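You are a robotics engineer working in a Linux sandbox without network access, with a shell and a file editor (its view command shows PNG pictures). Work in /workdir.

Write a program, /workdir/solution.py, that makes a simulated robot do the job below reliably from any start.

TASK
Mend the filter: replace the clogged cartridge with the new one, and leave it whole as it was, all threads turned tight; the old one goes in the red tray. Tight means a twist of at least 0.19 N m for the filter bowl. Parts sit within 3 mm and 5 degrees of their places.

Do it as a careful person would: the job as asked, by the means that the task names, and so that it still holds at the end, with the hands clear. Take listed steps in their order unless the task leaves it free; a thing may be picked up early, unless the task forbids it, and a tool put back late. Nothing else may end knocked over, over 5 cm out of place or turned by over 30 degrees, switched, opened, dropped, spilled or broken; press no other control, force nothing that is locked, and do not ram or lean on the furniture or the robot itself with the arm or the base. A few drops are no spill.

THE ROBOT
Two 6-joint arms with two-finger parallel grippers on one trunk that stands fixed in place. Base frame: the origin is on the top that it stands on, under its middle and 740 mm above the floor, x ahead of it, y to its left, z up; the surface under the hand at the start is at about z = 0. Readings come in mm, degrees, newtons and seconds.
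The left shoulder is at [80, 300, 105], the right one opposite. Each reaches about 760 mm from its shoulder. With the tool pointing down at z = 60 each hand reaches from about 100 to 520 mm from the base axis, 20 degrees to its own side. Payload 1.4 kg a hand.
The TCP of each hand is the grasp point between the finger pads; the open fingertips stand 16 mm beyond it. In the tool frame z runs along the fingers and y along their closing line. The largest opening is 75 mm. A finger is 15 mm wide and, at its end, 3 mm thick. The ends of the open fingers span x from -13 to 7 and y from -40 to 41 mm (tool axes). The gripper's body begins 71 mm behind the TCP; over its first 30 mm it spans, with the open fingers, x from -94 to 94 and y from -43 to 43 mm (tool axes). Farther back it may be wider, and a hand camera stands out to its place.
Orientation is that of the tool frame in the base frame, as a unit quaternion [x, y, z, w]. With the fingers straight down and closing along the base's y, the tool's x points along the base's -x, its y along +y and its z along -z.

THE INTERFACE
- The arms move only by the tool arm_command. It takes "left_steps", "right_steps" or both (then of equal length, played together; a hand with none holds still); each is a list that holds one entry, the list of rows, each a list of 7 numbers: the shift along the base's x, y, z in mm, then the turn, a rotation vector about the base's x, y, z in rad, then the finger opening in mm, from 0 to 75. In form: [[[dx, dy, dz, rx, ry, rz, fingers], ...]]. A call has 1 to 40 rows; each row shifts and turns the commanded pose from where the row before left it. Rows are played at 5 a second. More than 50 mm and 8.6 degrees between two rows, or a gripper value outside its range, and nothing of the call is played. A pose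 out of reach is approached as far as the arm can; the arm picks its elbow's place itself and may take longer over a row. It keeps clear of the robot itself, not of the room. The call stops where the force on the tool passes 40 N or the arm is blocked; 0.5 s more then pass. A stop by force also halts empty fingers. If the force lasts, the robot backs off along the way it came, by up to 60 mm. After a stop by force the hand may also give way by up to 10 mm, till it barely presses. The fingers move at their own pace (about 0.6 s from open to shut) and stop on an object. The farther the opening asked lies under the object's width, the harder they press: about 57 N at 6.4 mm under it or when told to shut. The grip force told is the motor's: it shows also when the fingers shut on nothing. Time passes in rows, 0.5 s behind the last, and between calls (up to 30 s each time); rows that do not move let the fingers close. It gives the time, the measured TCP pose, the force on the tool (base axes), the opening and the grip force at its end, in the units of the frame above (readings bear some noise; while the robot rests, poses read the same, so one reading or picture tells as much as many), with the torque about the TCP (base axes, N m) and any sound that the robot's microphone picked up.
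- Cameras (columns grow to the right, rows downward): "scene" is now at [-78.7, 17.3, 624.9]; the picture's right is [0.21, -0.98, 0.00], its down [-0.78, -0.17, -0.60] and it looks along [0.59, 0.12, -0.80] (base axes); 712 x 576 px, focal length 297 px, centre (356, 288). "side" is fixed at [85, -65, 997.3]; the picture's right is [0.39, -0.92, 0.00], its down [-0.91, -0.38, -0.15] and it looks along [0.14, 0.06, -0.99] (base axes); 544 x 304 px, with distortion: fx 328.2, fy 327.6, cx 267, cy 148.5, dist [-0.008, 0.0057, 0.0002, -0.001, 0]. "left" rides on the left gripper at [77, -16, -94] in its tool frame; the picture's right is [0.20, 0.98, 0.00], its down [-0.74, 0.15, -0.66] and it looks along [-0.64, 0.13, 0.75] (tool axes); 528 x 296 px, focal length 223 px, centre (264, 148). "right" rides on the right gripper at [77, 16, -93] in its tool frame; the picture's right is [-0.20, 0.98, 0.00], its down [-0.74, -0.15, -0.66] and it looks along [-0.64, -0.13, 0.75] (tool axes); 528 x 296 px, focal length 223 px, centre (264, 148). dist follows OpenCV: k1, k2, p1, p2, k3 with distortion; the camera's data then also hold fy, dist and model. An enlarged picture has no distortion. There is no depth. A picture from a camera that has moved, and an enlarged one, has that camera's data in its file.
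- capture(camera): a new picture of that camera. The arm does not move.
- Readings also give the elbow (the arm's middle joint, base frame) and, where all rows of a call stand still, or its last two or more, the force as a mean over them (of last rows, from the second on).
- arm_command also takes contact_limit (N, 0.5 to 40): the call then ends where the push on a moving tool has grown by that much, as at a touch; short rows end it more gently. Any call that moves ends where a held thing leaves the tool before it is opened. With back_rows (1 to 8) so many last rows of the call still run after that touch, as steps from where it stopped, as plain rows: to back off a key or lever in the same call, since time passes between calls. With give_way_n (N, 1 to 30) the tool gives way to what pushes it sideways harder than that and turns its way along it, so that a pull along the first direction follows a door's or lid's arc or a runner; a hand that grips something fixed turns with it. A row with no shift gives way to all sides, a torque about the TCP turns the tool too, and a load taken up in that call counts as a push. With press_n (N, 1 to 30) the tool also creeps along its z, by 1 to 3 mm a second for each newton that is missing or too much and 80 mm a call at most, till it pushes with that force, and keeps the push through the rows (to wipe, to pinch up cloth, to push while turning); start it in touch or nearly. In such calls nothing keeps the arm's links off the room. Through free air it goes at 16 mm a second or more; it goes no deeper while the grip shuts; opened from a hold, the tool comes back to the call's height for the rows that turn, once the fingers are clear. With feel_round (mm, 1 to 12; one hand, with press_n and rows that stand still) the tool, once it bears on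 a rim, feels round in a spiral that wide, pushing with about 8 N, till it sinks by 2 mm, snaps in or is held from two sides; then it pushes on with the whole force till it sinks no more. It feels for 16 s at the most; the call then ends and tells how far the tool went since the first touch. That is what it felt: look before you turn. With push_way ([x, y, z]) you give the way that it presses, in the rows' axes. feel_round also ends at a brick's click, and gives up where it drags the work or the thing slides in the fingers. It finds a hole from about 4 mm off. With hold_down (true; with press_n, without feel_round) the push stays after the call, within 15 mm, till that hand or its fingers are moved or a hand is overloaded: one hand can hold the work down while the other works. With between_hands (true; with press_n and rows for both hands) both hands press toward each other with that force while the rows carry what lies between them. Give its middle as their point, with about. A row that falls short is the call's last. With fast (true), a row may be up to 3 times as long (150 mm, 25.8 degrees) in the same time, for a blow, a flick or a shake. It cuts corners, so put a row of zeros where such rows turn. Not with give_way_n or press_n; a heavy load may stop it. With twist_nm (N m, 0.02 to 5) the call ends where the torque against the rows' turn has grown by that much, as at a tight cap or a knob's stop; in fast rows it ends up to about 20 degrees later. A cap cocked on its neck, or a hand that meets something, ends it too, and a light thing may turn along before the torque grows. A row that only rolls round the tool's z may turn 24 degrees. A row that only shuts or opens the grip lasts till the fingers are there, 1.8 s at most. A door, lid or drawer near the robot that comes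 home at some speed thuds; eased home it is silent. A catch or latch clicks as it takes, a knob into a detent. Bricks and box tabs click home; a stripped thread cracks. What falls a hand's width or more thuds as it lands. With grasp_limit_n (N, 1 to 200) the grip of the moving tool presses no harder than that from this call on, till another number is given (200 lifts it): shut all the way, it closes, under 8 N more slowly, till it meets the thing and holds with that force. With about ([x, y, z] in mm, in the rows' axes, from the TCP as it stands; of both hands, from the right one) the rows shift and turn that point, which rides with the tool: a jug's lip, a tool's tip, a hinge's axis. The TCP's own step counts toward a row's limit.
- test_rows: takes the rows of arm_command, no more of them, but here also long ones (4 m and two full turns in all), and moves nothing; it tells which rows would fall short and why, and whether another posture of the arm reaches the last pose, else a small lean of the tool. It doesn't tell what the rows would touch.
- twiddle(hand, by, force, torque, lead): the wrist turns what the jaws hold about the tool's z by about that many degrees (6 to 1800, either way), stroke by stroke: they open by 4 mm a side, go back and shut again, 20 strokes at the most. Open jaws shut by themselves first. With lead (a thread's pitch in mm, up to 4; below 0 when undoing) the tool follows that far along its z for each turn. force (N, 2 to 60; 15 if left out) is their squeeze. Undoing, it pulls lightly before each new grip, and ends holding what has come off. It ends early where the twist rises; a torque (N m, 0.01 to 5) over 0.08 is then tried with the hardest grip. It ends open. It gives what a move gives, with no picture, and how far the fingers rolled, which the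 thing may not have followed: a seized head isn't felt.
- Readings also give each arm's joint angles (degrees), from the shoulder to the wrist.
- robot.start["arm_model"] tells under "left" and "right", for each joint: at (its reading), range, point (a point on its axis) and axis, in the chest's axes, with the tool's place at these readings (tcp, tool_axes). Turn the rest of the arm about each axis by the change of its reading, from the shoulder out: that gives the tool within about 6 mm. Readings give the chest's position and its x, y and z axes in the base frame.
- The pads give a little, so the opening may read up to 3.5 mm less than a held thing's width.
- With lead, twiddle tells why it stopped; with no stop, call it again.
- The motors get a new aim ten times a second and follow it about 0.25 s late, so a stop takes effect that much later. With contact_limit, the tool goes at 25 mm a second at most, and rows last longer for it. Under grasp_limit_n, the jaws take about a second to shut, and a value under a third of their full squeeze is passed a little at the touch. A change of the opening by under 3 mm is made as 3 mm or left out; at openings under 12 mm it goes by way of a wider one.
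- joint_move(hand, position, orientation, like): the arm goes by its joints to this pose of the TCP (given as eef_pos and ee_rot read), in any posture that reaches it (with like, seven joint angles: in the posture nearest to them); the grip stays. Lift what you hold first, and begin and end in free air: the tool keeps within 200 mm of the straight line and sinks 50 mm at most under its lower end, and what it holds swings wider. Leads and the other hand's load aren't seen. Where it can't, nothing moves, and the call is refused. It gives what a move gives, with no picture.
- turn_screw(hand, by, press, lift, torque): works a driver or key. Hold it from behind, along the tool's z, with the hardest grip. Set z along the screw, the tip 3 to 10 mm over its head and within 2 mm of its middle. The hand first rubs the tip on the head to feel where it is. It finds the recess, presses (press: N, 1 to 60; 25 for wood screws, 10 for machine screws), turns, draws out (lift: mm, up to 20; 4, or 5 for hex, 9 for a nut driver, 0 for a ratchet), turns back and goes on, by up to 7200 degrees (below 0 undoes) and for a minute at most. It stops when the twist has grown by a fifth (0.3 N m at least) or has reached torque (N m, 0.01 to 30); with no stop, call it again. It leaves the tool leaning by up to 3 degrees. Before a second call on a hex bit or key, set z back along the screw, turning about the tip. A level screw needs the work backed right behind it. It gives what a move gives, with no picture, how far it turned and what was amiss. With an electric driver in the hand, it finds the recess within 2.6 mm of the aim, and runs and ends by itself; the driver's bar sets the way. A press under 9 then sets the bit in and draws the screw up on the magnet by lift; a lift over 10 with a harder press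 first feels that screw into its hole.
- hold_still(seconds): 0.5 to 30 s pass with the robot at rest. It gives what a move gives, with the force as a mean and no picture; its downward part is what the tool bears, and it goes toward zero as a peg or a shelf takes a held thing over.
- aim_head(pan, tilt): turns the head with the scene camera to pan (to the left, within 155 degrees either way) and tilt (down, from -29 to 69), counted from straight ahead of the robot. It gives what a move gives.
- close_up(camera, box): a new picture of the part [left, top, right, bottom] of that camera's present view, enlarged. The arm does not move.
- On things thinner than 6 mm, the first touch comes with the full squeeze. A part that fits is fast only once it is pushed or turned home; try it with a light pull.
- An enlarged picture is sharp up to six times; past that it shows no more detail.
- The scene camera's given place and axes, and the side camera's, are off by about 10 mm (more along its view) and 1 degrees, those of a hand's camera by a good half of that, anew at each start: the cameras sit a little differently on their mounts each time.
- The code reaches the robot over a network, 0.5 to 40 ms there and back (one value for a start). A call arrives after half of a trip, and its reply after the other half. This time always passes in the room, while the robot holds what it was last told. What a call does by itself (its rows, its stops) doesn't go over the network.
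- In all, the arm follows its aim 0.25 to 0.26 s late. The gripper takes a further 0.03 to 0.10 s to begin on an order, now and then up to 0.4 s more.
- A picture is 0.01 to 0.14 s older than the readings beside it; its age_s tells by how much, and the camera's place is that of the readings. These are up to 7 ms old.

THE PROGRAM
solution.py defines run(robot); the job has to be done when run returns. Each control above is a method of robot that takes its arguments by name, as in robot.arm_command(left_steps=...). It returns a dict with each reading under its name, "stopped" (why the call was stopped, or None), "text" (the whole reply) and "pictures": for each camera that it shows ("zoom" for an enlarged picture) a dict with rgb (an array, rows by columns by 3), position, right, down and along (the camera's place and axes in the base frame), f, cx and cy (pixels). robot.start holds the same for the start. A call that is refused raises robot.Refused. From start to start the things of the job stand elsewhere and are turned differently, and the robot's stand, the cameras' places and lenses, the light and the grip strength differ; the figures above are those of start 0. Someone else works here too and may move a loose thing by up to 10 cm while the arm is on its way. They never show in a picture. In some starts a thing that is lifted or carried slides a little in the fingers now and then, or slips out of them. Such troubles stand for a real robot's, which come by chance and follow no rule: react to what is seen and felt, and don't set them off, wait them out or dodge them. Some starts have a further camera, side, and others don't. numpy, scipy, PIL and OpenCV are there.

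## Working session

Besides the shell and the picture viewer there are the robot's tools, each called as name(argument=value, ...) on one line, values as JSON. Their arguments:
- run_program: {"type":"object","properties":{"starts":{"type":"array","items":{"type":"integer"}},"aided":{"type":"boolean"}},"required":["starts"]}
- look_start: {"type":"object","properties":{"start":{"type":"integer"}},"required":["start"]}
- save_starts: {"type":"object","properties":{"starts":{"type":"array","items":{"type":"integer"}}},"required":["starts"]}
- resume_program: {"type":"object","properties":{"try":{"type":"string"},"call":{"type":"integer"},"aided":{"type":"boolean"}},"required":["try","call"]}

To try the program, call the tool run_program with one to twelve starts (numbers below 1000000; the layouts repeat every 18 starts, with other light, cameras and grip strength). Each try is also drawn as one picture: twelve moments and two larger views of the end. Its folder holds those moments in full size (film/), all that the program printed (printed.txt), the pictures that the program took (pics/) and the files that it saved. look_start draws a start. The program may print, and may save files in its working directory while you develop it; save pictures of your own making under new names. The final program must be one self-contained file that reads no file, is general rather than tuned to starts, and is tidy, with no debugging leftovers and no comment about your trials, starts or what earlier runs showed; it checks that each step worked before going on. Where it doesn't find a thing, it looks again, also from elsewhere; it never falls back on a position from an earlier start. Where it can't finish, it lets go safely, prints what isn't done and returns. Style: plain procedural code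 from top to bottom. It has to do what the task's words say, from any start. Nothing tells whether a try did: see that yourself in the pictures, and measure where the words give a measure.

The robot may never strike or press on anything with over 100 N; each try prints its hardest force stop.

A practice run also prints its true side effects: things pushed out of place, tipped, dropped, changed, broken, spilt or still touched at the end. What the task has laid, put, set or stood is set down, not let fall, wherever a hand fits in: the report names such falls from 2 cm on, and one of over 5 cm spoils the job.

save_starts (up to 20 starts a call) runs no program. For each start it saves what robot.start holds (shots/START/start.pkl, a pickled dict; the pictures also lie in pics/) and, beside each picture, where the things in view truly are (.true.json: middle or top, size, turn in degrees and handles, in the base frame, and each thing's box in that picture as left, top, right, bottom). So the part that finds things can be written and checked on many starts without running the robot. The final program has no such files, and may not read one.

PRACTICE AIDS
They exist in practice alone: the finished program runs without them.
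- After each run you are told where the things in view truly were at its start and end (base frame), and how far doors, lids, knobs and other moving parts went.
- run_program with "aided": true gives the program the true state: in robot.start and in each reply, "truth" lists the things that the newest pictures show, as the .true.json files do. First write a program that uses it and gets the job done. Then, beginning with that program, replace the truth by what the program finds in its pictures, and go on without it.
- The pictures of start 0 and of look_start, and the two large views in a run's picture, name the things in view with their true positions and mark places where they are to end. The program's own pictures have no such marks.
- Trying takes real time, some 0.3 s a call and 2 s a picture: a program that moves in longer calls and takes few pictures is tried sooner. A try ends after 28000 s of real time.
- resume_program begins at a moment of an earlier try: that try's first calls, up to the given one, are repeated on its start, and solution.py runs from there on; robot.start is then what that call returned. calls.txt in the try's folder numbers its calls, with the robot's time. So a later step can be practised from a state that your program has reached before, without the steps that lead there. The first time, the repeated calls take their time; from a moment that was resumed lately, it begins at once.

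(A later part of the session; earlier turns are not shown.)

run_program(starts=[7,5,0,1,2,4,6,8,9,10,11,13], aided=true)

```text
start 7: the program ran to its end; ended at 388 s after 492 calls; force stops 0; side effects: none; picture: runs/019_start7/film.png
truly, at the start (base frame, mm): new cartridge middle [246.0, -207.0, 47.0], turned 12.0 degrees; centring cap middle [250.0, 50.0, 126.0], turned -90.0 degrees; filter bowl middle [250.0, 50.0, 98.0], turned -90.0 degrees; clogged cartridge middle [250.0, 50.0, 91.0], turned -90.0 degrees; scrap tray top [260.0, 255.0, 16.0], turned -90.0 degrees; teal t-shirt middle [389.0, -358.0, 29.0], its own corners (two of the hem, then the upper outer ends) [[443.0, -342.0, 1.0], [431.0, -405.0, 1.0], [397.0, -458.0, 2.0], [344.0, -342.0, 1.0]], the middle of its top edge [394.0, -412.0, 27.0], 21% lying open; red tray middle [260.0, 255.0, 27.0], turned -90.0 degrees; yellow t-shirt middle [476.0, 506.0, 35.0], its own corners (two of the hem, then the upper outer ends) [[572.0, 520.0, 2.0], [485.0, 540.0, 2.0], [400.0, 573.0, 1.0], [515.0, 419.0, 1.0]], the middle of its top edge [390.0, 456.0, 9.0], 22% lying open; filter parts board middle [295.0, 50.0, 12.0], turned -90.0 degrees; filter head middle [250.0, 50.0, 42.0], turned -90.0 degrees; filter leaflet middle [567.0, 43.0, 133.0], turned -89.0 degrees
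truly, at the end (base frame, mm): new cartridge middle [246.0, -207.0, 47.0], turned 12.0 degrees; centring cap middle [374.0, -42.0, 20.0], turned -110.0 degrees; filter bowl middle [327.0, -132.0, 53.0], turned 176.0 degrees; clogged cartridge middle [457.0, 187.0, 36.0], turned 132.0 degrees; scrap tray top [260.0, 255.0, 16.0], turned -90.0 degrees; red tray middle [260.0, 255.0, 27.0], turned -90.0 degrees; filter head middle [250.0, 50.0, 42.0], turned -90.0 degrees; yellow t-shirt middle [476.0, 506.0, 35.0], its own corners (two of the hem, then the upper outer ends) [[572.0, 520.0, 2.0], [485.0, 540.0, 2.0], [400.0, 573.0, 1.0], [515.0, 419.0, 1.0]], the middle of its top edge [390.0, 456.0, 9.0], 22% lying open; filter parts board middle [295.0, 50.0, 12.0], turned -90.0 degrees; teal t-shirt middle [389.0, -358.0, 29.0], its own corners (two of the hem, then the upper outer ends) [[443.0, -342.0, 1.0], [431.0, -405.0, 1.0], [397.0, -458.0, 2.0], [344.0, -342.0, 1.0]], the middle of its top edge [394.0, -412.0, 27.0], 21% lying open; filter leaflet middle [567.0, 43.0, 133.0], turned -89.0 degrees
stopped in row 16 (left hand): the held thing left the tool; the commanded pose is now the measured one
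the old cartridge was not found
the old cartridge was not found
the old cartridge was not found
the old cartridge was not found
the old cartridge is out of reach
the old cartridge was not found
the old cartridge was not found
the old cartridge was not found
the old cartridge was not found
the old cartridge was not found
the old cartridge was not found
the old cartridge was not found
the old cartridge was not found
Not done: the old cartridge in the tray, the new cartridge in its place, the cap on it, the bowl screwed tight

start 5: the program ran to its end; ended at 416 s after 318 calls; force stops 0; side effects: none; picture: runs/019_start5/film.png
truly, at the start (base frame, mm): new cartridge middle [343.0, -153.0, 47.0], turned 153.0 degrees; centring cap middle [250.0, -50.0, 126.0], turned -90.0 degrees; filter bowl middle [250.0, -50.0, 98.0], turned -90.0 degrees; clogged cartridge middle [250.0, -50.0, 91.0], turned -90.0 degrees; scrap tray top [260.0, 155.0, 16.0], turned -90.0 degrees; yellow t-shirt middle [476.0, 406.0, 35.0], its own corners (two of the hem, then the upper outer ends) [[572.0, 420.0, 2.0], [485.0, 440.0, 2.0], [400.0, 473.0, 1.0], [515.0, 319.0, 1.0]], the middle of its top edge [390.0, 356.0, 9.0], 22% lying open; teal t-shirt middle [389.0, -458.0, 29.0], its own corners (two of the hem, then the upper outer ends) [[443.0, -442.0, 1.0], [431.0, -505.0, 1.0], [397.0, -558.0, 2.0], [344.0, -442.0, 1.0]], the middle of its top edge [394.0, -512.0, 27.0], 21% lying open; red tray middle [260.0, 155.0, 27.0], turned -90.0 degrees; filter parts board middle [295.0, -50.0, 12.0], turned -90.0 degrees; filter leaflet middle [572.0, -48.0, 133.0], turned -87.0 degrees; filter head middle [250.0, -50.0, 42.0], turned -90.0 degrees
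truly, at the end (base frame, mm): new cartridge middle [251.0, -51.0, 91.0], turned 179.0 degrees; centring cap middle [250.0, -51.0, 129.0], turned -83.0 degrees; filter bowl middle [282.0, -291.0, 53.0], turned 174.0 degrees; clogged cartridge middle [261.0, 155.0, 51.0], turned 84.0 degrees; scrap tray top [260.0, 155.0, 16.0], turned -90.0 degrees; filter head middle [251.0, -50.0, 42.0], turned -90.0 degrees; filter parts board middle [295.0, -50.0, 12.0], turned -90.0 degrees; red tray middle [260.0, 155.0, 27.0], turned -90.0 degrees; yellow t-shirt middle [476.0, 406.0, 35.0], its own corners (two of the hem, then the upper outer ends) [[572.0, 420.0, 2.0], [485.0, 440.0, 2.0], [400.0, 473.0, 1.0], [515.0, 319.0, 1.0]], the middle of its top edge [390.0, 356.0, 9.0], 22% lying open; filter leaflet middle [572.0, -48.0, 133.0], turned -87.0 degrees
the cap does not go in
there is no free spot for the cap
there is no free spot for the cap
there is no free spot for the cap
there is no free spot for the cap
there is no free spot for the cap
there is no free spot for the cap
there is no free spot for the cap
there is no free spot for the cap
there is no free spot for the cap
there is no free spot for the cap
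there is no free spot for the cap
there is no free spot for the cap
there is no free spot for the cap
Not done: the cap on it, the bowl screwed tight

start 0: the program ran to its end; ended at 593 s after 446 calls; force stops 0; side effects: none; picture: runs/019_start0/film.png
truly, at the start (base frame, mm): new cartridge middle [211.0, -148.0, 47.0], turned 58.0 degrees; centring cap middle [250.0, 0.0, 126.0], turned -90.0 degrees; filter bowl middle [250.0, 0.0, 98.0], turned -90.0 degrees; clogged cartridge middle [250.0, 0.0, 91.0], turned -90.0 degrees; scrap tray top [260.0, 205.0, 16.0], turned -90.0 degrees; teal t-shirt middle [389.0, -408.0, 29.0], its own corners (two of the hem, then the upper outer ends) [[443.0, -392.0, 1.0], [431.0, -455.0, 1.0], [397.0, -508.0, 2.0], [344.0, -392.0, 1.0]], the middle of its top edge [394.0, -462.0, 27.0], 21% lying open; red tray middle [260.0, 205.0, 27.0], turned -90.0 degrees; yellow t-shirt middle [476.0, 456.0, 35.0], its own corners (two of the hem, then the upper outer ends) [[572.0, 470.0, 2.0], [485.0, 490.0, 2.0], [400.0, 523.0, 1.0], [515.0, 369.0, 1.0]], the middle of its top edge [390.0, 406.0, 9.0], 22% lying open; filter leaflet middle [567.0, 15.0, 133.0], turned -89.0 degrees; filter parts board middle [295.0, 0.0, 12.0], turned -90.0 degrees; filter head middle [250.0, 0.0, 42.0], turned -90.0 degrees
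truly, at the end (base frame, mm): new cartridge middle [250.0, 1.0, 91.0], turned 47.0 degrees; centring cap middle [250.0, 1.0, 126.0], turned -115.0 degrees; filter bowl middle [249.0, 0.0, 98.0], turned 85.0 degrees; clogged cartridge middle [258.0, 205.0, 51.0], turned 123.0 degrees; scrap tray top [260.0, 205.0, 16.0], turned -90.0 degrees; teal t-shirt middle [389.0, -408.0, 29.0], its own corners (two of the hem, then the upper outer ends) [[443.0, -392.0, 1.0], [431.0, -455.0, 1.0], [397.0, -508.0, 2.0], [344.0, -392.0, 1.0]], the middle of its top edge [394.0, -462.0, 27.0], 21% lying open; red tray middle [260.0, 205.0, 27.0], turned -90.0 degrees; yellow t-shirt middle [476.0, 456.0, 35.0], its own corners (two of the hem, then the upper outer ends) [[572.0, 470.0, 2.0], [485.0, 490.0, 2.0], [400.0, 523.0, 1.0], [515.0, 369.0, 1.0]], the middle of its top edge [390.0, 406.0, 9.0], 22% lying open; filter head middle [249.0, 0.0, 42.0], turned -90.0 degrees; filter parts board middle [295.0, 0.0, 12.0], turned -90.0 degrees
the cap does not sit in its place
The filter is mended.

start 1: the program ran to its end; ended at 520 s after 598 calls; force stops 0; side effects: none; picture: runs/019_start1/film.png
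truly, at the start (base frame, mm): new cartridge middle [303.0, -250.0, 47.0], turned -54.0 degrees; centring cap middle [300.0, 0.0, 126.0], turned -90.0 degrees; filter bowl middle [300.0, 0.0, 98.0], turned -90.0 degrees; clogged cartridge middle [300.0, 0.0, 91.0], turned -90.0 degrees; scrap tray top [310.0, 205.0, 16.0], turned -90.0 degrees; teal t-shirt middle [439.0, -408.0, 29.0], its own corners (two of the hem, then the upper outer ends) [[493.0, -392.0, 1.0], [481.0, -455.0, 1.0], [447.0, -508.0, 2.0], [394.0, -392.0, 1.0]], the middle of its top edge [444.0, -462.0, 27.0], 21% lying open; red tray middle [310.0, 205.0, 27.0], turned -90.0 degrees; yellow t-shirt middle [526.0, 456.0, 35.0], its own corners (two of the hem, then the upper outer ends) [[622.0, 470.0, 2.0], [535.0, 490.0, 2.0], [450.0, 523.0, 1.0], [565.0, 369.0, 1.0]], the middle of its top edge [440.0, 406.0, 9.0], 22% lying open; filter parts board middle [345.0, 0.0, 12.0], turned -90.0 degrees; filter head middle [300.0, 0.0, 42.0], turned -90.0 degrees; filter leaflet middle [620.0, 16.0, 133.0], turned -87.0 degrees
truly, at the end (base frame, mm): new cartridge middle [300.0, 0.0, 91.0], turned -15.0 degrees; centring cap middle [302.0, 3.0, 130.0], turned -85.0 degrees; filter bowl middle [378.0, -180.0, 53.0], turned 43.0 degrees; clogged cartridge middle [310.0, 204.0, 51.0], turned 131.0 degrees; scrap tray top [310.0, 205.0, 16.0], turned -90.0 degrees; red tray middle [310.0, 205.0, 27.0], turned -90.0 degrees; filter head middle [300.0, -1.0, 42.0], turned -90.0 degrees; yellow t-shirt middle [526.0, 456.0, 35.0], its own corners (two of the hem, then the upper outer ends) [[622.0, 470.0, 2.0], [535.0, 490.0, 2.0], [450.0, 523.0, 1.0], [565.0, 369.0, 1.0]], the middle of its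 top edge [440.0, 406.0, 9.0], 22% lying open; filter parts board middle [345.0, 0.0, 12.0], turned -90.0 degrees; teal t-shirt middle [439.0, -408.0, 29.0], its own corners (two of the hem, then the upper outer ends) [[493.0, -392.0, 1.0], [481.0, -455.0, 1.0], [447.0, -508.0, 2.0], [394.0, -392.0, 1.0]], the middle of its top edge [444.0, -462.0, 27.0], 21% lying open
the cap does not sit in its place
the cap was not found
the cap was not found
the cap was not found
the cap was not found
the cap was not found
the cap was not found
the cap was not found
the cap was not found
the cap was not found
the cap was not found
the cap was not found
the cap was not found
the cap was not found
Not done: the cap on it, the bowl screwed tight

start 2: the program ran to its end; ended at 518 s after 343 calls; force stops 0; side effects: none; picture: runs/019_start2/film.png
truly, at the start (base frame, mm): new cartridge middle [328.0, -241.0, 47.0], turned -56.0 degrees; centring cap middle [300.0, -50.0, 126.0], turned -90.0 degrees; filter bowl middle [300.0, -50.0, 98.0], turned -90.0 degrees; clogged cartridge middle [300.0, -50.0, 91.0], turned -90.0 degrees; scrap tray top [310.0, 155.0, 16.0], turned -90.0 degrees; yellow t-shirt middle [526.0, 406.0, 35.0], its own corners (two of the hem, then the upper outer ends) [[622.0, 420.0, 2.0], [535.0, 440.0, 2.0], [450.0, 473.0, 1.0], [565.0, 319.0, 1.0]], the middle of its top edge [440.0, 356.0, 9.0], 22% lying open; red tray middle [310.0, 155.0, 27.0], turned -90.0 degrees; teal t-shirt middle [439.0, -458.0, 29.0], its own corners (two of the hem, then the upper outer ends) [[493.0, -442.0, 1.0], [481.0, -505.0, 1.0], [447.0, -558.0, 2.0], [394.0, -442.0, 1.0]], the middle of its top edge [444.0, -512.0, 27.0], 21%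 lying open; filter parts board middle [345.0, -50.0, 12.0], turned -90.0 degrees; filter head middle [300.0, -50.0, 42.0], turned -90.0 degrees; filter leaflet middle [608.0, -49.0, 133.0], turned -85.0 degrees
truly, at the end (base frame, mm): new cartridge middle [328.0, -242.0, 47.0], turned -56.0 degrees; centring cap middle [298.0, -51.0, 126.0], turned -90.0 degrees; filter bowl middle [299.0, -51.0, 107.0], turned 135.0 degrees; clogged cartridge middle [298.0, -51.0, 91.0], turned -90.0 degrees; scrap tray top [309.0, 154.0, 16.0], turned -90.0 degrees; filter head middle [299.0, -51.0, 42.0], turned -90.0 degrees; filter parts board middle [344.0, -51.0, 12.0], turned -90.0 degrees; red tray middle [309.0, 154.0, 27.0], turned -90.0 degrees; filter leaflet middle [608.0, -49.0, 133.0], turned -85.0 degrees; yellow t-shirt middle [526.0, 406.0, 35.0], its own corners (two of the hem, then the upper outer ends) [[622.0, 420.0, 2.0], [535.0, 440.0, 2.0], [450.0, 473.0, 1.0], [565.0, 319.0, 1.0]], the middle of its top edge [440.0, 356.0, 9.0], 22% lying open
stopped in row 12 (right hand): the held thing left the tool; the commanded pose is now the measured one
stopped in row 23 (right hand): the held thing left the tool; the commanded pose is now the measured one
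stopped in row 23 (right hand): the held thing left the tool; the commanded pose is now the measured one
stopped in row 22 (right hand): the held thing left the tool; the commanded pose is now the measured one
stopped in row 23 (right hand): the held thing left the tool; the commanded pose is now the measured one
stopped in row 3 (right hand): the held thing left the tool; the commanded pose is now the measured one
stopped in row 22 (right hand): the held thing left the tool; the commanded pose is now the measured one
out of reach
stopped in row 9 (right hand): the held thing left the tool; the commanded pose is now the measured one
stopped in row 18 (right hand): the held thing left the tool; the commanded pose is now the measured one
stopped in row 23 (right hand): the held thing left the tool; the commanded pose is now the measured one
stopped in row 23 (right hand): the held thing left the tool; the commanded pose is now the measured one
out of reach
stopped in row 23 (right hand): the held thing left the tool; the commanded pose is now the measured one
Not done: the old cartridge in the tray, the new cartridge in its place, the cap on it, the bowl screwed tight

start 4: the program ran to its end; ended at 441 s after 283 calls; force stops 0; side effects: none; picture: runs/019_start4/film.png
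truly, at the start (base frame, mm): new cartridge middle [191.0, -172.0, 47.0], turned -142.0 degrees; centring cap middle [250.0, -50.0, 126.0], turned -90.0 degrees; filter bowl middle [250.0, -50.0, 98.0], turned -90.0 degrees; clogged cartridge middle [250.0, -50.0, 91.0], turned -90.0 degrees; scrap tray top [260.0, 155.0, 16.0], turned -90.0 degrees; yellow t-shirt middle [476.0, 406.0, 35.0], its own corners (two of the hem, then the upper outer ends) [[572.0, 420.0, 2.0], [485.0, 440.0, 2.0], [400.0, 473.0, 1.0], [515.0, 319.0, 1.0]], the middle of its top edge [390.0, 356.0, 9.0], 22% lying open; teal t-shirt middle [389.0, -458.0, 29.0], its own corners (two of the hem, then the upper outer ends) [[443.0, -442.0, 1.0], [431.0, -505.0, 1.0], [397.0, -558.0, 2.0], [344.0, -442.0, 1.0]], the middle of its top edge [394.0, -512.0, 27.0], 21% lying open; red tray middle [260.0, 155.0, 27.0], turned -90.0 degrees; filter parts board middle [295.0, -50.0, 12.0], turned -90.0 degrees; filter leaflet middle [572.0, -61.0, 133.0], turned -92.0 degrees; filter head middle [250.0, -50.0, 42.0], turned -90.0 degrees
truly, at the end (base frame, mm): new cartridge middle [191.0, -173.0, 47.0], turned -142.0 degrees; centring cap middle [249.0, -51.0, 126.0], turned -89.0 degrees; filter bowl middle [250.0, -51.0, 107.0], turned 83.0 degrees; clogged cartridge middle [249.0, -51.0, 91.0], turned -89.0 degrees; scrap tray top [260.0, 154.0, 16.0], turned -90.0 degrees; filter head middle [250.0, -51.0, 42.0], turned -90.0 degrees; filter parts board middle [295.0, -51.0, 12.0], turned -90.0 degrees; red tray middle [260.0, 154.0, 27.0], turned -90.0 degrees; yellow t-shirt middle [476.0, 406.0, 35.0], its own corners (two of the hem, then the upper outer ends) [[572.0, 420.0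, 2.0], [485.0, 440.0, 2.0], [400.0, 473.0, 1.0], [515.0, 319.0, 1.0]], the middle of its top edge [390.0, 356.0, 9.0], 22% lying open; filter leaflet middle [572.0, -61.0, 133.0], turned -92.0 degrees
stopped in row 16 (right hand): the held thing left the tool; the commanded pose is now the measured one
stopped in row 23 (right hand): the held thing left the tool; the commanded pose is now the measured one
stopped in row 11 (right hand): the held thing left the tool; the commanded pose is now the measured one
out of reach
stopped in row 23 (right hand): the held thing left the tool; the commanded pose is now the measured one
stopped in row 3 (right hand): the held thing left the tool; the commanded pose is now the measured one
out of reach
stopped in row 2 (right hand): the held thing left the tool; the commanded pose is now the measured one
stopped in row 3 (right hand): the held thing left the tool; the commanded pose is now the measured one
stopped in row 23 (right hand): the held thing left the tool; the commanded pose is now the measured one
out of reach
stopped in row 3 (right hand): the held thing left the tool; the commanded pose is now the measured one
stopped in row 23 (right hand): the held thing left the tool; the commanded pose is now the measured one
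out of reach
Not done: the old cartridge in the tray, the new cartridge in its place, the cap on it, the bowl screwed tight

start 6: the program ran to its end; ended at 596 s after 388 calls; force stops 0; side effects: none; picture: runs/019_start6/film.png
truly, at the start (base frame, mm): new cartridge middle [259.0, -150.0, 47.0], turned -80.0 degrees; centring cap middle [300.0, 0.0, 126.0], turned -90.0 degrees; filter bowl middle [300.0, 0.0, 98.0], turned -90.0 degrees; clogged cartridge middle [300.0, 0.0, 91.0], turned -90.0 degrees; scrap tray top [310.0, 205.0, 16.0], turned -90.0 degrees; teal t-shirt middle [439.0, -408.0, 29.0], its own corners (two of the hem, then the upper outer ends) [[493.0, -392.0, 1.0], [481.0, -455.0, 1.0], [447.0, -508.0, 2.0], [394.0, -392.0, 1.0]], the middle of its top edge [444.0, -462.0, 27.0], 21% lying open; red tray middle [310.0, 205.0, 27.0], turned -90.0 degrees; yellow t-shirt middle [526.0, 456.0, 35.0], its own corners (two of the hem, then the upper outer ends) [[622.0, 470.0, 2.0], [535.0, 490.0, 2.0], [450.0, 523.0, 1.0], [565.0, 369.0, 1.0]], the middle of its top edge [440.0, 406.0, 9.0], 22% lying open; filter parts board middle [345.0, 0.0, 12.0], turned -90.0 degrees; filter head middle [300.0, 0.0, 42.0], turned -90.0 degrees; filter leaflet middle [612.0, -3.0, 133.0], turned -91.0 degrees
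truly, at the end (base frame, mm): new cartridge middle [258.0, -151.0, 47.0], turned -80.0 degrees; centring cap middle [298.0, -1.0, 126.0], turned -89.0 degrees; filter bowl middle [299.0, -1.0, 107.0], turned -141.0 degrees; clogged cartridge middle [298.0, -1.0, 91.0], turned -89.0 degrees; scrap tray top [309.0, 204.0, 16.0], turned -90.0 degrees; filter head middle [299.0, -1.0, 42.0], turned -90.0 degrees; filter parts board middle [344.0, -1.0, 12.0], turned -90.0 degrees; red tray middle [309.0, 204.0, 27.0], turned -90.0 degrees; filter leaflet middle [612.0, -3.0, 133.0], turned -91.0 degrees; yellow t-shirt middle [526.0, 456.0, 35.0], its own corners (two of the hem, then the upper outer ends) [[622.0, 470.0, 2.0], [535.0, 490.0, 2.0], [450.0, 523.0, 1.0], [565.0, 369.0, 1.0]], the middle of its top edge [440.0, 406.0, 9.0], 22% lying open
stopped in row 16 (right hand): the held thing left the tool; the commanded pose is now the measured one
stopped in row 1 (right hand): the held thing left the tool; the commanded pose is now the measured one
stopped in row 23 (right hand): the held thing left the tool; the commanded pose is now the measured one
stopped in row 1 (right hand): the held thing left the tool; the commanded pose is now the measured one
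stopped in row 21 (right hand): the held thing left the tool; the commanded pose is now the measured one
stopped in row 23 (right hand): the held thing left the tool; the commanded pose is now the measured one
stopped in row 23 (right hand): the held thing left the tool; the commanded pose is now the measured one
stopped in row 21 (right hand): the held thing left the tool; the commanded pose is now the measured one
stopped in row 23 (right hand): the held thing left the tool; the commanded pose is now the measured one
stopped in row 16 (right hand): the held thing left the tool; the commanded pose is now the measured one
stopped in row 23 (right hand): the held thing left the tool; the commanded pose is now the measured one
stopped in row 21 (right hand): the held thing left the tool; the commanded pose is now the measured one
stopped in row 23 (right hand): the held thing left the tool; the commanded pose is now the measured one
stopped in row 20 (right hand): the held thing left the tool; the commanded pose is now the measured one
Not done: the old cartridge in the tray, the new cartridge in its place, the cap on it, the bowl screwed tight

start 8: the program ran to its end; ended at 410 s after 365 calls; force stops 0; side effects: none; picture: runs/019_start8/film.png
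truly, at the start (base frame, mm): new cartridge middle [168.0, -225.0, 47.0], turned -125.0 degrees; centring cap middle [250.0, -50.0, 126.0], turned -90.0 degrees; filter bowl middle [250.0, -50.0, 98.0], turned -90.0 degrees; clogged cartridge middle [250.0, -50.0, 91.0], turned -90.0 degrees; scrap tray top [260.0, 155.0, 16.0], turned -90.0 degrees; yellow t-shirt middle [476.0, 406.0, 35.0], its own corners (two of the hem, then the upper outer ends) [[572.0, 420.0, 2.0], [485.0, 440.0, 2.0], [400.0, 473.0, 1.0], [515.0, 319.0, 1.0]], the middle of its top edge [390.0, 356.0, 9.0], 22% lying open; teal t-shirt middle [389.0, -458.0, 29.0], its own corners (two of the hem, then the upper outer ends) [[443.0, -442.0, 1.0], [431.0, -505.0, 1.0], [397.0, -558.0, 2.0], [344.0, -442.0, 1.0]], the middle of its top edge [394.0, -512.0, 27.0], 21% lying open; red tray middle [260.0, 155.0, 27.0], turned -90.0 degrees; filter leaflet middle [562.0, -69.0, 133.0], turned -85.0 degrees; filter parts board middle [295.0, -50.0, 12.0], turned -90.0 degrees; filter head middle [250.0, -50.0, 42.0], turned -90.0 degrees
truly, at the end (base frame, mm): new cartridge middle [168.0, -225.0, 47.0], turned -125.0 degrees; centring cap middle [296.0, -320.0, 20.0], turned -130.0 degrees; filter bowl middle [328.0, -214.0, 53.0], turned -178.0 degrees; clogged cartridge middle [258.0, 155.0, 51.0], turned 116.0 degrees; scrap tray top [260.0, 155.0, 16.0], turned -90.0 degrees; filter head middle [250.0, -50.0, 42.0], turned -90.0 degrees; filter parts board middle [295.0, -50.0, 12.0], turned -90.0 degrees; yellow t-shirt middle [476.0, 406.0, 35.0], its own corners (two of the hem, then the upper outer ends) [[572.0, 420.0, 2.0], [485.0, 440.0, 2.0], [400.0, 473.0, 1.0], [515.0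, 319.0, 1.0]], the middle of its top edge [390.0, 356.0, 9.0], 22% lying open; red tray middle [260.0, 155.0, 27.0], turned -90.0 degrees; teal t-shirt middle [389.0, -458.0, 29.0], its own corners (two of the hem, then the upper outer ends) [[443.0, -442.0, 1.0], [431.0, -505.0, 1.0], [397.0, -558.0, 2.0], [344.0, -442.0, 1.0]], the middle of its top edge [394.0, -512.0, 27.0], 21% lying open; filter leaflet middle [562.0, -69.0, 133.0], turned -85.0 degrees
out of reach
out of reach
out of reach
out of reach
out of reach
out of reach
out of reach
out of reach
out of reach
out of reach
out of reach
out of reach
out of reach
out of reach
Not done: the new cartridge in its place, the cap on it, the bowl screwed tight

start 9: the program ran to its end; ended at 398 s after 359 calls; force stops 0; side effects: none; picture: runs/019_start9/film.png
truly, at the start (base frame, mm): new cartridge middle [167.0, -242.0, 47.0], turned -33.0 degrees; centring cap middle [250.0, -50.0, 126.0], turned -90.0 degrees; filter bowl middle [250.0, -50.0, 98.0], turned -90.0 degrees; clogged cartridge middle [250.0, -50.0, 91.0], turned -90.0 degrees; scrap tray top [260.0, 155.0, 16.0], turned -90.0 degrees; yellow t-shirt middle [476.0, 406.0, 35.0], its own corners (two of the hem, then the upper outer ends) [[572.0, 420.0, 2.0], [485.0, 440.0, 2.0], [400.0, 473.0, 1.0], [515.0, 319.0, 1.0]], the middle of its top edge [390.0, 356.0, 9.0], 22% lying open; teal t-shirt middle [389.0, -458.0, 29.0], its own corners (two of the hem, then the upper outer ends) [[443.0, -442.0, 1.0], [431.0, -505.0, 1.0], [397.0, -558.0, 2.0], [344.0, -442.0, 1.0]], the middle of its top edge [394.0, -512.0, 27.0], 21% lying open; red tray middle [260.0, 155.0, 27.0], turned -90.0 degrees; filter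 parts board middle [295.0, -50.0, 12.0], turned -90.0 degrees; filter head middle [250.0, -50.0, 42.0], turned -90.0 degrees; filter leaflet middle [568.0, -30.0, 133.0], turned -88.0 degrees
truly, at the end (base frame, mm): new cartridge middle [167.0, -242.0, 47.0], turned -33.0 degrees; centring cap middle [286.0, -321.0, 20.0], turned -125.0 degrees; filter bowl middle [328.0, -225.0, 53.0], turned 41.0 degrees; clogged cartridge middle [260.0, 155.0, 51.0], turned 83.0 degrees; scrap tray top [260.0, 155.0, 16.0], turned -90.0 degrees; filter head middle [250.0, -51.0, 42.0], turned -90.0 degrees; filter parts board middle [295.0, -50.0, 12.0], turned -90.0 degrees; yellow t-shirt middle [476.0, 406.0, 35.0], its own corners (two of the hem, then the upper outer ends) [[572.0, 420.0, 2.0], [485.0, 440.0, 2.0], [400.0, 473.0, 1.0], [515.0, 319.0, 1.0]], the middle of its top edge [390.0, 356.0, 9.0], 22% lying open; red tray middle [260.0, 155.0, 27.0], turned -90.0 degrees; teal t-shirt middle [389.0, -458.0, 29.0], its own corners (two of the hem, then the upper outer ends) [[443.0, -442.0, 1.0], [431.0, -505.0, 1.0], [397.0, -558.0, 2.0], [344.0, -442.0, 1.0]], the middle of its top edge [394.0, -512.0, 27.0], 21% lying open
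out of reach
out of reach
out of reach
out of reach
out of reach
out of reach
out of reach
out of reach
out of reach
out of reach
out of reach
out of reach
out of reach
out of reach
Not done: the new cartridge in its place, the cap on it, the bowl screwed tight

start 10: the program ran to its end; ended at 762 s after 672 calls; force stops 0; side effects: none; picture: runs/019_start10/film.png
truly, at the start (base frame, mm): new cartridge middle [295.0, -272.0, 47.0], turned 99.0 degrees; centring cap middle [250.0, -100.0, 126.0], turned -90.0 degrees; filter bowl middle [250.0, -100.0, 98.0], turned -90.0 degrees; clogged cartridge middle [250.0, -100.0, 91.0], turned -90.0 degrees; scrap tray top [260.0, 105.0, 16.0], turned -90.0 degrees; yellow t-shirt middle [476.0, 356.0, 35.0], its own corners (two of the hem, then the upper outer ends) [[572.0, 370.0, 2.0], [485.0, 390.0, 2.0], [400.0, 423.0, 1.0], [515.0, 269.0, 1.0]], the middle of its top edge [390.0, 306.0, 9.0], 22% lying open; teal t-shirt middle [389.0, -508.0, 29.0], its own corners (two of the hem, then the upper outer ends) [[443.0, -492.0, 1.0], [431.0, -555.0, 1.0], [397.0, -608.0, 2.0], [344.0, -492.0, 1.0]], the middle of its top edge [394.0, -562.0, 27.0], 21% lying open; filter parts board middle [295.0, -100.0, 12.0], turned -90.0 degrees; red tray middle [260.0, 105.0, 27.0], turned -90.0 degrees; filter leaflet middle [565.0, -94.0, 133.0], turned -92.0 degrees; filter head middle [250.0, -100.0, 42.0], turned -90.0 degrees
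truly, at the end (base frame, mm): new cartridge middle [251.0, -100.0, 91.0], turned 139.0 degrees; centring cap middle [250.0, -100.0, 126.0], turned 61.0 degrees; filter bowl middle [206.0, -371.0, 53.0], turned 88.0 degrees; clogged cartridge middle [259.0, 106.0, 51.0], turned 46.0 degrees; scrap tray top [260.0, 105.0, 16.0], turned -90.0 degrees; teal t-shirt middle [389.0, -508.0, 29.0], its own corners (two of the hem, then the upper outer ends) [[443.0, -492.0, 1.0], [431.0, -555.0, 1.0], [397.0, -608.0, 2.0], [344.0, -492.0, 1.0]], the middle of its top edge [394.0, -562.0, 27.0], 21% lying open; yellow t-shirt middle [476.0, 356.0, 35.0], its own corners (two of the hem, then the upper outer ends) [[572.0, 370.0, 2.0], [485.0, 390.0, 2.0], [400.0, 423.0, 1.0], [515.0, 269.0, 1.0]], the middle of its top edge [390.0, 306.0, 9.0], 22% lying open; filter head middle [250.0, -101.0, 42.0], turned -90.0 degrees; filter parts board middle [295.0, -100.0, 12.0], turned -90.0 degrees; red tray middle [260.0, 105.0, 27.0], turned -90.0 degrees
stopped in row 16 (right hand): the held thing left the tool; the commanded pose is now the measured one
stopped in row 10 (right hand): the held thing left the tool; the commanded pose is now the measured one
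stopped in row 9 (right hand): the held thing left the tool; the commanded pose is now the measured one
stopped in row 6 (right hand): the held thing left the tool; the commanded pose is now the measured one
out of reach
out of reach
out of reach
out of reach
out of reach
out of reach
out of reach
out of reach
out of reach
out of reach
Not done: the bowl screwed tight

start 11: the program ran to its end; ended at 320 s after 236 calls; force stops 0; side effects: none; picture: runs/019_start11/film.png
truly, at the start (base frame, mm): new cartridge middle [387.0, -163.0, 47.0], turned 82.0 degrees; centring cap middle [300.0, 0.0, 126.0], turned -90.0 degrees; filter bowl middle [300.0, 0.0, 98.0], turned -90.0 degrees; clogged cartridge middle [300.0, 0.0, 91.0], turned -90.0 degrees; scrap tray top [310.0, 205.0, 16.0], turned -90.0 degrees; teal t-shirt middle [439.0, -408.0, 29.0], its own corners (two of the hem, then the upper outer ends) [[493.0, -392.0, 1.0], [481.0, -455.0, 1.0], [447.0, -508.0, 2.0], [394.0, -392.0, 1.0]], the middle of its top edge [444.0, -462.0, 27.0], 21% lying open; red tray middle [310.0, 205.0, 27.0], turned -90.0 degrees; yellow t-shirt middle [526.0, 456.0, 35.0], its own corners (two of the hem, then the upper outer ends) [[622.0, 470.0, 2.0], [535.0, 490.0, 2.0], [450.0, 523.0, 1.0], [565.0, 369.0, 1.0]], the middle of its top edge [440.0, 406.0, 9.0], 22% lying open; filter parts board middle [345.0, 0.0, 12.0], turned -90.0 degrees; filter head middle [300.0, 0.0, 42.0], turned -90.0 degrees; filter leaflet middle [620.0, -7.0, 133.0], turned -92.0 degrees
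truly, at the end (base frame, mm): new cartridge middle [387.0, -163.0, 47.0], turned 82.0 degrees; centring cap middle [243.0, -269.0, 20.0], turned -134.0 degrees; filter bowl middle [332.0, -240.0, 53.0], turned 39.0 degrees; clogged cartridge middle [291.0, 365.0, 35.0], turned 167.0 degrees; scrap tray top [310.0, 205.0, 16.0], turned -90.0 degrees; red tray middle [310.0, 205.0, 27.0], turned -90.0 degrees; teal t-shirt middle [439.0, -408.0, 29.0], its own corners (two of the hem, then the upper outer ends) [[493.0, -392.0, 1.0], [481.0, -455.0, 1.0], [447.0, -508.0, 2.0], [394.0, -392.0, 1.0]], the middle of its top edge [444.0, -462.0, 27.0], 21% lying open; yellow t-shirt middle [526.0, 456.0, 35.0], its own corners (two of the hem, then the upper outer ends) [[622.0, 470.0, 2.0], [535.0, 490.0, 2.0], [450.0, 523.0, 1.0], [565.0, 369.0, 1.0]], the middle of its top edge [440.0, 406.0, 9.0], 22% lying open; filter head middle [300.0, 0.0, 42.0], turned -90.0 degrees; filter parts board middle [345.0, 0.0, 12.0], turned -90.0 degrees
out of reach
out of reach
out of reach
out of reach
out of reach
out of reach
out of reach
out of reach
out of reach
out of reach
out of reach
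out of reach
out of reach
out of reach
Not done: the old cartridge in the tray, the new cartridge in its place, the cap on it, the bowl screwed tight

start 13: the program ran to its end; ended at 586 s after 398 calls; force stops 0; side effects: none; picture: runs/019_start13/film.png
truly, at the start (base frame, mm): new cartridge middle [150.0, -200.0, 16.0], turned 85.0 degrees; centring cap middle [300.0, -50.0, 126.0], turned -90.0 degrees; filter bowl middle [300.0, -50.0, 98.0], turned -90.0 degrees; clogged cartridge middle [300.0, -50.0, 91.0], turned -90.0 degrees; scrap tray top [310.0, 155.0, 16.0], turned -90.0 degrees; yellow t-shirt middle [526.0, 406.0, 35.0], its own corners (two of the hem, then the upper outer ends) [[622.0, 420.0, 2.0], [535.0, 440.0, 2.0], [450.0, 473.0, 1.0], [565.0, 319.0, 1.0]], the middle of its top edge [440.0, 356.0, 9.0], 22% lying open; red tray middle [310.0, 155.0, 27.0], turned -90.0 degrees; teal t-shirt middle [439.0, -458.0, 29.0], its own corners (two of the hem, then the upper outer ends) [[493.0, -442.0, 1.0], [481.0, -505.0, 1.0], [447.0, -558.0, 2.0], [394.0, -442.0, 1.0]], the middle of its top edge [444.0, -512.0, 27.0], 21% lying open; filter parts board middle [345.0, -50.0, 12.0], turned -90.0 degrees; filter head middle [300.0, -50.0, 42.0], turned -90.0 degrees; filter leaflet middle [623.0, -50.0, 133.0], turned -92.0 degrees
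truly, at the end (base frame, mm): new cartridge middle [150.0, -200.0, 16.0], turned 85.0 degrees; centring cap middle [298.0, -51.0, 126.0], turned -90.0 degrees; filter bowl middle [299.0, -51.0, 107.0], turned 129.0 degrees; clogged cartridge middle [298.0, -51.0, 91.0], turned -90.0 degrees; scrap tray top [309.0, 154.0, 16.0], turned -90.0 degrees; filter head middle [299.0, -51.0, 42.0], turned -90.0 degrees; filter parts board middle [345.0, -51.0, 12.0], turned -90.0 degrees; red tray middle [309.0, 154.0, 27.0], turned -90.0 degrees; filter leaflet middle [623.0, -50.0, 133.0], turned -92.0 degrees; yellow t-shirt middle [526.0, 406.0, 35.0], its own corners (two of the hem, then the upper outer ends) [[622.0, 420.0, 2.0], [535.0, 440.0, 2.0], [450.0, 473.0, 1.0], [565.0, 319.0, 1.0]], the middle of its top edge [440.0, 356.0, 9.0], 22% lying open
stopped in row 16 (right hand): the held thing left the tool; the commanded pose is now the measured one
stopped in row 23 (right hand): the held thing left the tool; the commanded pose is now the measured one
stopped in row 22 (right hand): the held thing left the tool; the commanded pose is now the measured one
stopped in row 22 (right hand): the held thing left the tool; the commanded pose is now the measured one
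out of reach
stopped in row 22 (right hand): the held thing left the tool; the commanded pose is now the measured one
stopped in row 6 (right hand): the held thing left the tool; the commanded pose is now the measured one
stopped in row 22 (right hand): the held thing left the tool; the commanded pose is now the measured one
stopped in row 6 (right hand): the held thing left the tool; the commanded pose is now the measured one
stopped in row 1 (right hand): the held thing left the tool; the commanded pose is now the measured one
stopped in row 1 (right hand): the held thing left the tool; the commanded pose is now the measured one
stopped in row 22 (right hand): the held thing left the tool; the commanded pose is now the measured one
stopped in row 22 (right hand): the held thing left the tool; the commanded pose is now the measured one
stopped in row 22 (right hand): the held thing left the tool; the commanded pose is now the measured one
Not done: the old cartridge in the tray, the new cartridge in its place, the cap on it, the bowl screwed tight
```

```bash
cd /workdir && for s in 2 4 13; do echo "== $s"; grep -n -m1 -B14 "STOPPED" runs/019_start$s/log.txt | cut -c1-215; done; echo; grep -n -m2 -B12 "STOPPED" runs/019_start2/log.txt | tail -13 | cut -c1-215
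```

```text
== 2
73-[81 152.5]    reach(1) right at [304.7 -54.6  95.8] off [ 0.3 -0.8 -0.2] [-0.1  0.   0.3] F [1.5, 0.4, 0.0] T [-0.02, 0.01, -0.02] w 74.8 0.0 q [37. 22. 85. 75. 86. 60.]
74-[82 154.0]    set_fingers(1) right at [304.4 -55.   96.6] off [ 0.  -1.1  0.6] [ 0. -0. -0.] F [0.0, -0.7, -0.2] T [0.01, 0.01, -0.02] w 54.4 34.5 q [37. 22. 85. 75. 86. 60.]
75-[86 161.7]    set_fingers(1) right at [304.4 -54.3  96.7] off [ 0.  -0.5 -0.5] [ 0.3  0.3 -0.1] F [0.2, 1.1, 0.6] T [-0.03, 0.01, 0.01] w 74.4 0.1 q [ 50.  22.  85.  75.  85. -66.]
76-[88 166.5]    reach(1) right at [304.6 -54.5  95.3] off [ 0.2 -0.7 -0.7] [-0.3  0.3  0.3] F [-0.5, 1.1, 0.9] T [-0.03, 0.0, 0.02] w 74.4 0.1 q [37. 23. 85. 75. 86. 60.]
77-[89 168.0]    set_fingers(1) right at [304.7 -54.9  96.5] off [ 0.3 -1.   0.5] [ 0.  -0.   0.2] F [0.9, 0.6, 0.8] T [-0.06, -0.02, 0.0] w 54.4 34.4 q [37. 22. 85. 75. 86. 60.]
78-[93 175.7]    set_fingers(1) right at [304.1 -54.7  96.7] off [-0.3 -0.9 -0.5] [ 0.3  0.3 -0.2] F [0.1, 1.4, 0.7] T [-0.01, 0.05, 0.01] w 74.4 0.1 q [ 50.  22.  85.  75.  85. -66.]
79-[95 180.6]    reach(1) right at [304.5 -54.3  95.6] off [ 0.1 -0.5 -0.4] [-0.2  0.1  0.2] F [0.5, 0.4, 0.6] T [-0.02, 0.0, 0.02] w 74.4 0.1 q [37. 22. 85. 75. 86. 60.]
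80-[96 182.1]    set_fingers(1) right at [304.9 -55.3  96.5] off [ 0.6 -1.4  0.5] [-0.1 -0.  -0.1] F [0.0, -0.7, 0.6] T [0.01, 0.02, 0.0] w 54.8 34.7 q [37. 22. 85. 75. 86. 60.]
81-[100 189.8]    set_fingers(1) right at [303.9 -54.7  97. ] off [-0.4 -0.8 -0.2] [0.5 0.4 0. ] F [-0.2, 0.9, 0.6] T [0.03, 0.04, 0.02] w 74.8 0.0 q [ 50.  22.  85.  75.  85. -67.]
82-[103 195.3]    reach(2) right at [303.7 -54.5  95. ] off [-0.7 -0.7 -1. ] [-0.2  0.2  0.2] F [-1.6, -1.5, -1.6] T [0.02, 0.0, 0.03] w 74.8 0.1 q [37. 22. 85. 75. 86. 60.]
83-[104 197.0]    set_fingers(1) right at [304.3 -55.1  96.5] off [-0.1 -1.2  0.5] [ 0. -0. -0.] F [-0.3, -0.6, 0.3] T [0.03, 0.0, 0.01] w 55.2 34.3 q [37. 22. 85. 75. 86. 60.]
84-[108 204.7]    set_fingers(1) right at [302.8 -54.5  97.4] off [-1.5 -0.6  0.2] [ 0.2 -0.1 -0.2] F [0.4, 0.5, 0.1] T [-0.01, -0.03, -0.01] w 75.0 0.1 q [ 50.  22.  86.  75.  86. -66.]
85-[110 209.6]    reach(1) right at [304.5 -54.5  96.3] off [ 0.1 -0.7  0.3] [-0.1 -0.  -0. ] F [0.1, 0.4, 0.2] T [-0.05, 0.03, 0.01] w 75.0 0.0 q [37. 22. 85. 75. 86. 60.]
86-[111 211.2]    set_fingers(1) right at [304.6 -55.2  96.1] off [ 0.3 -1.3  0.1] [-0.2  0.  -0. ] F [0.3, 0.9, -0.7] T [-0.04, 0.08, 0.05] w 55.2 34.5 q [37. 22. 85. 75. 86. 60.]
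87:[112 211.2]    STOPPED stopped in row 12 (right hand): the held thing left the tool; the commanded pose is now the measured one
== 4
64-[65 116.4]    reach(1) right at [252.9 -42.8  96.7] off [ 0.7 -0.7  0.7] [ 0.3 -0.2  0.6] F [0.3, 0.2, 0.3] T [0.0, 0.03, 0.0] w 74.5 0.0 q [45. 15. 95. 72. 91. 58.]
65-[66 118.1]    set_fingers(1) right at [252.3 -42.6  96.1] off [ 0.1 -0.5  0.1] [ 0.2 -0.   0.3] F [0.3, 0.2, 0.3] T [-0.16, 0.21, 0.07] w 54.6 32.4 q [46. 15. 95. 72. 91. 59.]
66-[68 124.4]    set_fingers(1) right at [251.1 -42.4  97.2] off [-1.1 -0.3  0. ] [ 0.5  0.1 -0. ] F [0.4, 0.9, 0.2] T [0.02, 0.02, -0.03] w 75.0 0.1 q [ 59.  14.  95.  72.  90. -67.]
67-[70 129.3]    reach(1) right at [252.9 -42.4  95.6] off [ 0.7 -0.3 -0.4] [ 0.3 -0.1  0.6] F [0.9, 1.3, 0.1] T [0.01, -0.01, 0.01] w 75.0 0.1 q [45. 15. 95. 71. 91. 58.]
68-[71 130.8]    set_fingers(1) right at [252.1 -43.1  96.2] off [-0.1 -1.   0.2] [0.3 0.1 0.6] F [0.0, 0.2, 0.7] T [-0.23, 0.02, 0.03] w 54.7 32.4 q [45. 15. 95. 72. 90. 58.]
69-[73 137.1]    set_fingers(1) right at [251.7 -41.8  97. ] off [-0.5  0.2 -0.2] [ 0.5  0.3 -0.4] F [0.4, 0.8, 0.6] T [0.0, 0.03, -0.03] w 74.8 0.0 q [ 59.  15.  95.  72.  90. -67.]
70-[75 142.0]    reach(1) right at [253.1 -42.7  95.3] off [ 0.9 -0.6 -0.7] [0.2 0.1 0.7] F [-0.3, 0.3, 0.3] T [0.0, -0.01, -0.02] w 74.8 0.1 q [45. 15. 95. 72. 91. 58.]
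71-[76 143.7]    set_fingers(1) right at [252.4 -43.5  95.9] off [ 0.2 -1.5 -0.1] [ 0.3 -0.1  0.6] F [-0.8, 0.5, 0.7] T [-0.03, 0.02, 0.02] w 55.1 32.2 q [45. 15. 95. 71. 91. 58.]
72-[78 150.0]    set_fingers(1) right at [251.5 -42.5  96.7] off [-0.7 -0.4 -0.5] [0.3 0.7 0.3] F [0.2, 0.6, -0.9] T [0.01, 0.06, -0.02] w 75.0 0.1 q [ 59.  15.  95.  72.  90. -67.]
73-[80 154.9]    reach(1) right at [252.9 -43.   96. ] off [ 0.7 -0.9  0. ] [ 0.3 -0.1  1. ] F [0.4, 0.6, 0.1] T [0.02, -0.01, -0.02] w 75.0 0.1 q [45. 15. 95. 71. 91. 58.]
74-[81 156.6]    set_fingers(1) right at [252.7 -43.6  95.8] off [ 0.5 -1.6 -0.2] [ 0.4 -0.1  0.6] F [-0.6, -0.2, 0.0] T [0.0, -0.03, -0.01] w 55.1 31.7 q [45. 15. 95. 71. 90. 58.]
75-[85 164.4]    set_fingers(1) right at [252.4 -42.8  96.9] off [ 0.2 -0.7 -0.3] [0.4 0.2 0.5] F [0.6, 0.1, 0.8] T [-0.02, 0.03, -0.05] w 75.0 0.2 q [ 59.  15.  95.  72.  90. -68.]
76-[87 169.4]    reach(1) right at [252.8 -43.7  96.2] off [ 0.6 -1.7  0.2] [ 0.4 -0.1  0.8] F [0.0, -1.0, -0.1] T [0.0, 0.01, 0.0] w 75.0 0.0 q [45. 15. 95. 71. 90. 58.]
77-[88 171.1]    set_fingers(1) right at [252.7 -43.5  96.4] off [ 0.5 -1.5  0.4] [ 0.4 -0.1  0.7] F [0.3, -0.5, -0.7] T [0.09, -0.07, -0.03] w 54.6 32.0 q [45. 15. 95. 71. 90. 58.]
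78:[89 171.1]    STOPPED stopped in row 16 (right hand): the held thing left the tool; the commanded pose is now the measured one
== 13
85-[89 160.6]    reach(1) right at [295.5 -50.   96.1] off [0.2 0.4 0.1] [ 0.3 -0.2 -0.4] F [0.0, 0.3, -0.9] T [0.01, -0.03, 0.0] w 75.1 0.0 q [41. 19. 88. 70. 90. 61.]
86-[90 162.3]    set_fingers(1) right at [295.3 -51.   96. ] off [ 0.  -0.6 -0. ] [ 0.1 -0.1 -0.7] F [-1.9, -0.2, -0.2] T [0.03, -0.02, 0.02] w 55.1 32.5 q [41. 19. 88. 70. 90. 61.]
87-[94 170.1]    set_fingers(1) right at [295.9 -50.1  97.5] off [0.7 0.3 0.3] [ 0.3  0.2 -1. ] F [0.5, 0.6, 1.1] T [-0.04, 0.04, 0.01] w 75.1 0.0 q [ 54.  20.  87.  71.  90. -65.]
88-[96 175.0]    reach(1) right at [296.3 -50.8  95.8] off [ 1.1 -0.3 -0.2] [ 0.1  0.1 -0.4] F [0.0, 0.1, -0.5] T [0.03, 0.04, -0.03] w 75.1 0.0 q [41. 19. 88. 70. 90. 61.]
89-[97 176.7]    set_fingers(1) right at [296.  -51.3  96.2] off [ 0.8 -0.8  0.2] [-0.  -0.  -0.6] F [-0.5, 0.0, 0.0] T [0.01, -0.01, -0.01] w 54.5 32.0 q [41. 19. 88. 70. 90. 61.]
90-[101 184.4]    set_fingers(1) right at [296.2 -49.9  96.9] off [ 1.   0.5 -0.3] [ 0.8  0.4 -1.1] F [-0.1, 1.4, 0.1] T [0.0, 0.05, -0.01] w 74.5 0.1 q [ 54.  19.  87.  70.  89. -65.]
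91-[103 189.3]    reach(1) right at [295.6 -50.3  95.4] off [ 0.4  0.1 -0.6] [-0.  -0.  -0.5] F [0.1, 0.1, 0.1] T [0.02, 0.0, -0.02] w 74.5 0.1 q [41. 19. 88. 70. 90. 61.]
92-[104 191.0]    set_fingers(1) right at [295.  -50.9  96. ] off [-0.3 -0.5 -0. ] [-0.  -0.  -0.6] F [-0.5, 0.5, 0.1] T [0.02, 0.01, 0.03] w 54.5 32.6 q [41. 19. 88. 70. 90. 61.]
93-[108 199.2]    set_fingers(1) right at [295.8 -50.4  96.6] off [ 0.6  0.  -0.6] [ 0.5  0.1 -1.2] F [0.7, -0.1, 0.4] T [0.02, 0.03, -0.04] w 74.5 0.1 q [ 54.  19.  87.  70.  90. -65.]
94-[110 204.1]    reach(1) right at [294.9 -49.7  94.4] off [-0.4  0.7 -1.6] [ 0.2 -0.1 -0.4] F [0.5, 0.6, 1.1] T [-0.01, 0.0, 0.01] w 74.5 0.1 q [41. 19. 88. 70. 90. 61.]
95-[111 205.8]    set_fingers(1) right at [295.1 -50.1  94.5] off [-0.1  0.3 -1.5] [-0.  -0.1 -0.9] F [0.8, 0.2, -0.2] T [-0.04, 0.01, 0.02] w 54.8 32.8 q [41. 19. 88. 70. 90. 62.]
96-[115 213.6]    set_fingers(1) right at [295.9 -50.6  97.6] off [ 0.7 -0.2  0.4] [ 0.6  0.  -1.1] F [0.5, -0.1, -1.3] T [0.02, 0.01, 0.02] w 74.5 0.1 q [ 54.  19.  87.  70.  90. -65.]
97-[117 218.5]    reach(1) right at [295.1 -50.5  95.1] off [-0.1 -0.1 -0.9] [-0.  -0.  -0.9] F [1.1, -0.1, 0.2] T [0.01, 0.02, 0.02] w 74.5 0.0 q [41. 19. 88. 70. 90. 62.]
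98-[118 220.0]    set_fingers(1) right at [295.1 -50.6  94.9] off [-0.2 -0.2 -1.1] [ 0.1 -0.1 -0.9] F [-1.2, 0.3, -0.6] T [-0.04, 0.03, 0.06] w 54.8 33.0 q [41. 19. 88. 70. 90. 62.]
99:[119 220.0]    STOPPED stopped in row 16 (right hand): the held thing left the tool; the commanded pose is now the measured one

101-[117 221.4]    > rest left
102-[118 222.5]    set_fingers(1) right at [ 278.6 -364.9  241.5] off [-3.5 -5.2  1.5] [-0.2  1.6  0.1] F [0.6, 1.0, 0.3] T [-0.04, -0.02, -0.04] w 75.0 0.0 q [-15. -14.  90.  83.  86.  -3.]
103-[120 225.6]    observe 120 right ['head', 'board'] share 0.99 [ 0.1  0.8 -1.2] [-0.1  0.1  0.1]
104-[121 225.6]    observe 121 right ['bowl'] share 0.63 [-0.1 -0.1 -0.2] [-0. -0.  0.] bowl: est [  1.4   0.3 104.4] tilt 0.7 ERR [ 1.4  0.3 -2.6] true tilt 0
105-[121 225.6]    observe 121 right ['bowl'] share 0.64 [-0.1 -0.1  0. ] [-0.  0. -0.] bowl: est [  1.3   0.2 104.7] tilt 0.7 ERR [ 1.3  0.2 -2.3] true tilt 0
106-[121 225.6]    observe 121 right ['bowl'] share 0.64 [-0.1 -0.2  0.2] [-0.  0. -0.] bowl: est [  1.3   0.1 105. ] tilt 0.8 ERR [ 1.3  0.1 -2. ] true tilt 0
107-[124 228.6]    reach(3) right at [303.3 -54.1 166.2] off [-0.2  0.5 -0.7] [0.  0.2 0. ] F [-0.7, -0.4, -0.3] T [-0.03, 0.02, 0.0] w 75.0 0.0 q [44. 23. 67. 86. 86. -3.]
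108-[125 229.8]    reach(1) right at [303.9 -54.4 133.2] off [-0.3 -0.4 -0.8] [ 0.  -0.   0.1] F [-2.4, -1.2, -1.6] T [0.02, -0.02, 0.04] w 75.0 0.1 q [44. 28. 69. 85. 86. -3.]
109-[126 230.9]    reach(1) right at [304.4 -53.4 102.1] off [0.1 0.5 1.1] [ 0.  -0.1  0.2] F [0.4, 0.8, 0.0] T [-0.03, 0.02, 0.0] w 75.0 0.0 q [44. 28. 75. 79. 86. -3.]
110-[127 230.9]    observe 127 right ['head', 'board'] share 0.99 [0.1 0.5 0.8] [ 0.2 -0.2 -0. ]
111-[131 235.4]    reach(3) right at [304.4 -53.4  96.7] off [0.2 0.5 0.7] [ 0.4 -0.1 -0.2] F [0.2, 0.3, -0.4] T [-0.01, 0.04, -0.04] w 75.0 0.0 q [37. 22. 85. 75. 86. 61.]
112-[132 236.9]    set_fingers(1) right at [304.1 -53.8  97.1] off [-0.2  0.   1.1] [-0.1 -0.2 -0.1] F [0.0, -0.8, -0.3] T [-0.21, 0.15, 0.05] w 55.0 34.6 q [37. 22. 85. 75. 86. 61.]
113:[133 236.9]    STOPPED stopped in row 23 (right hand): the held thing left the tool; the commanded pose is now the measured one
```

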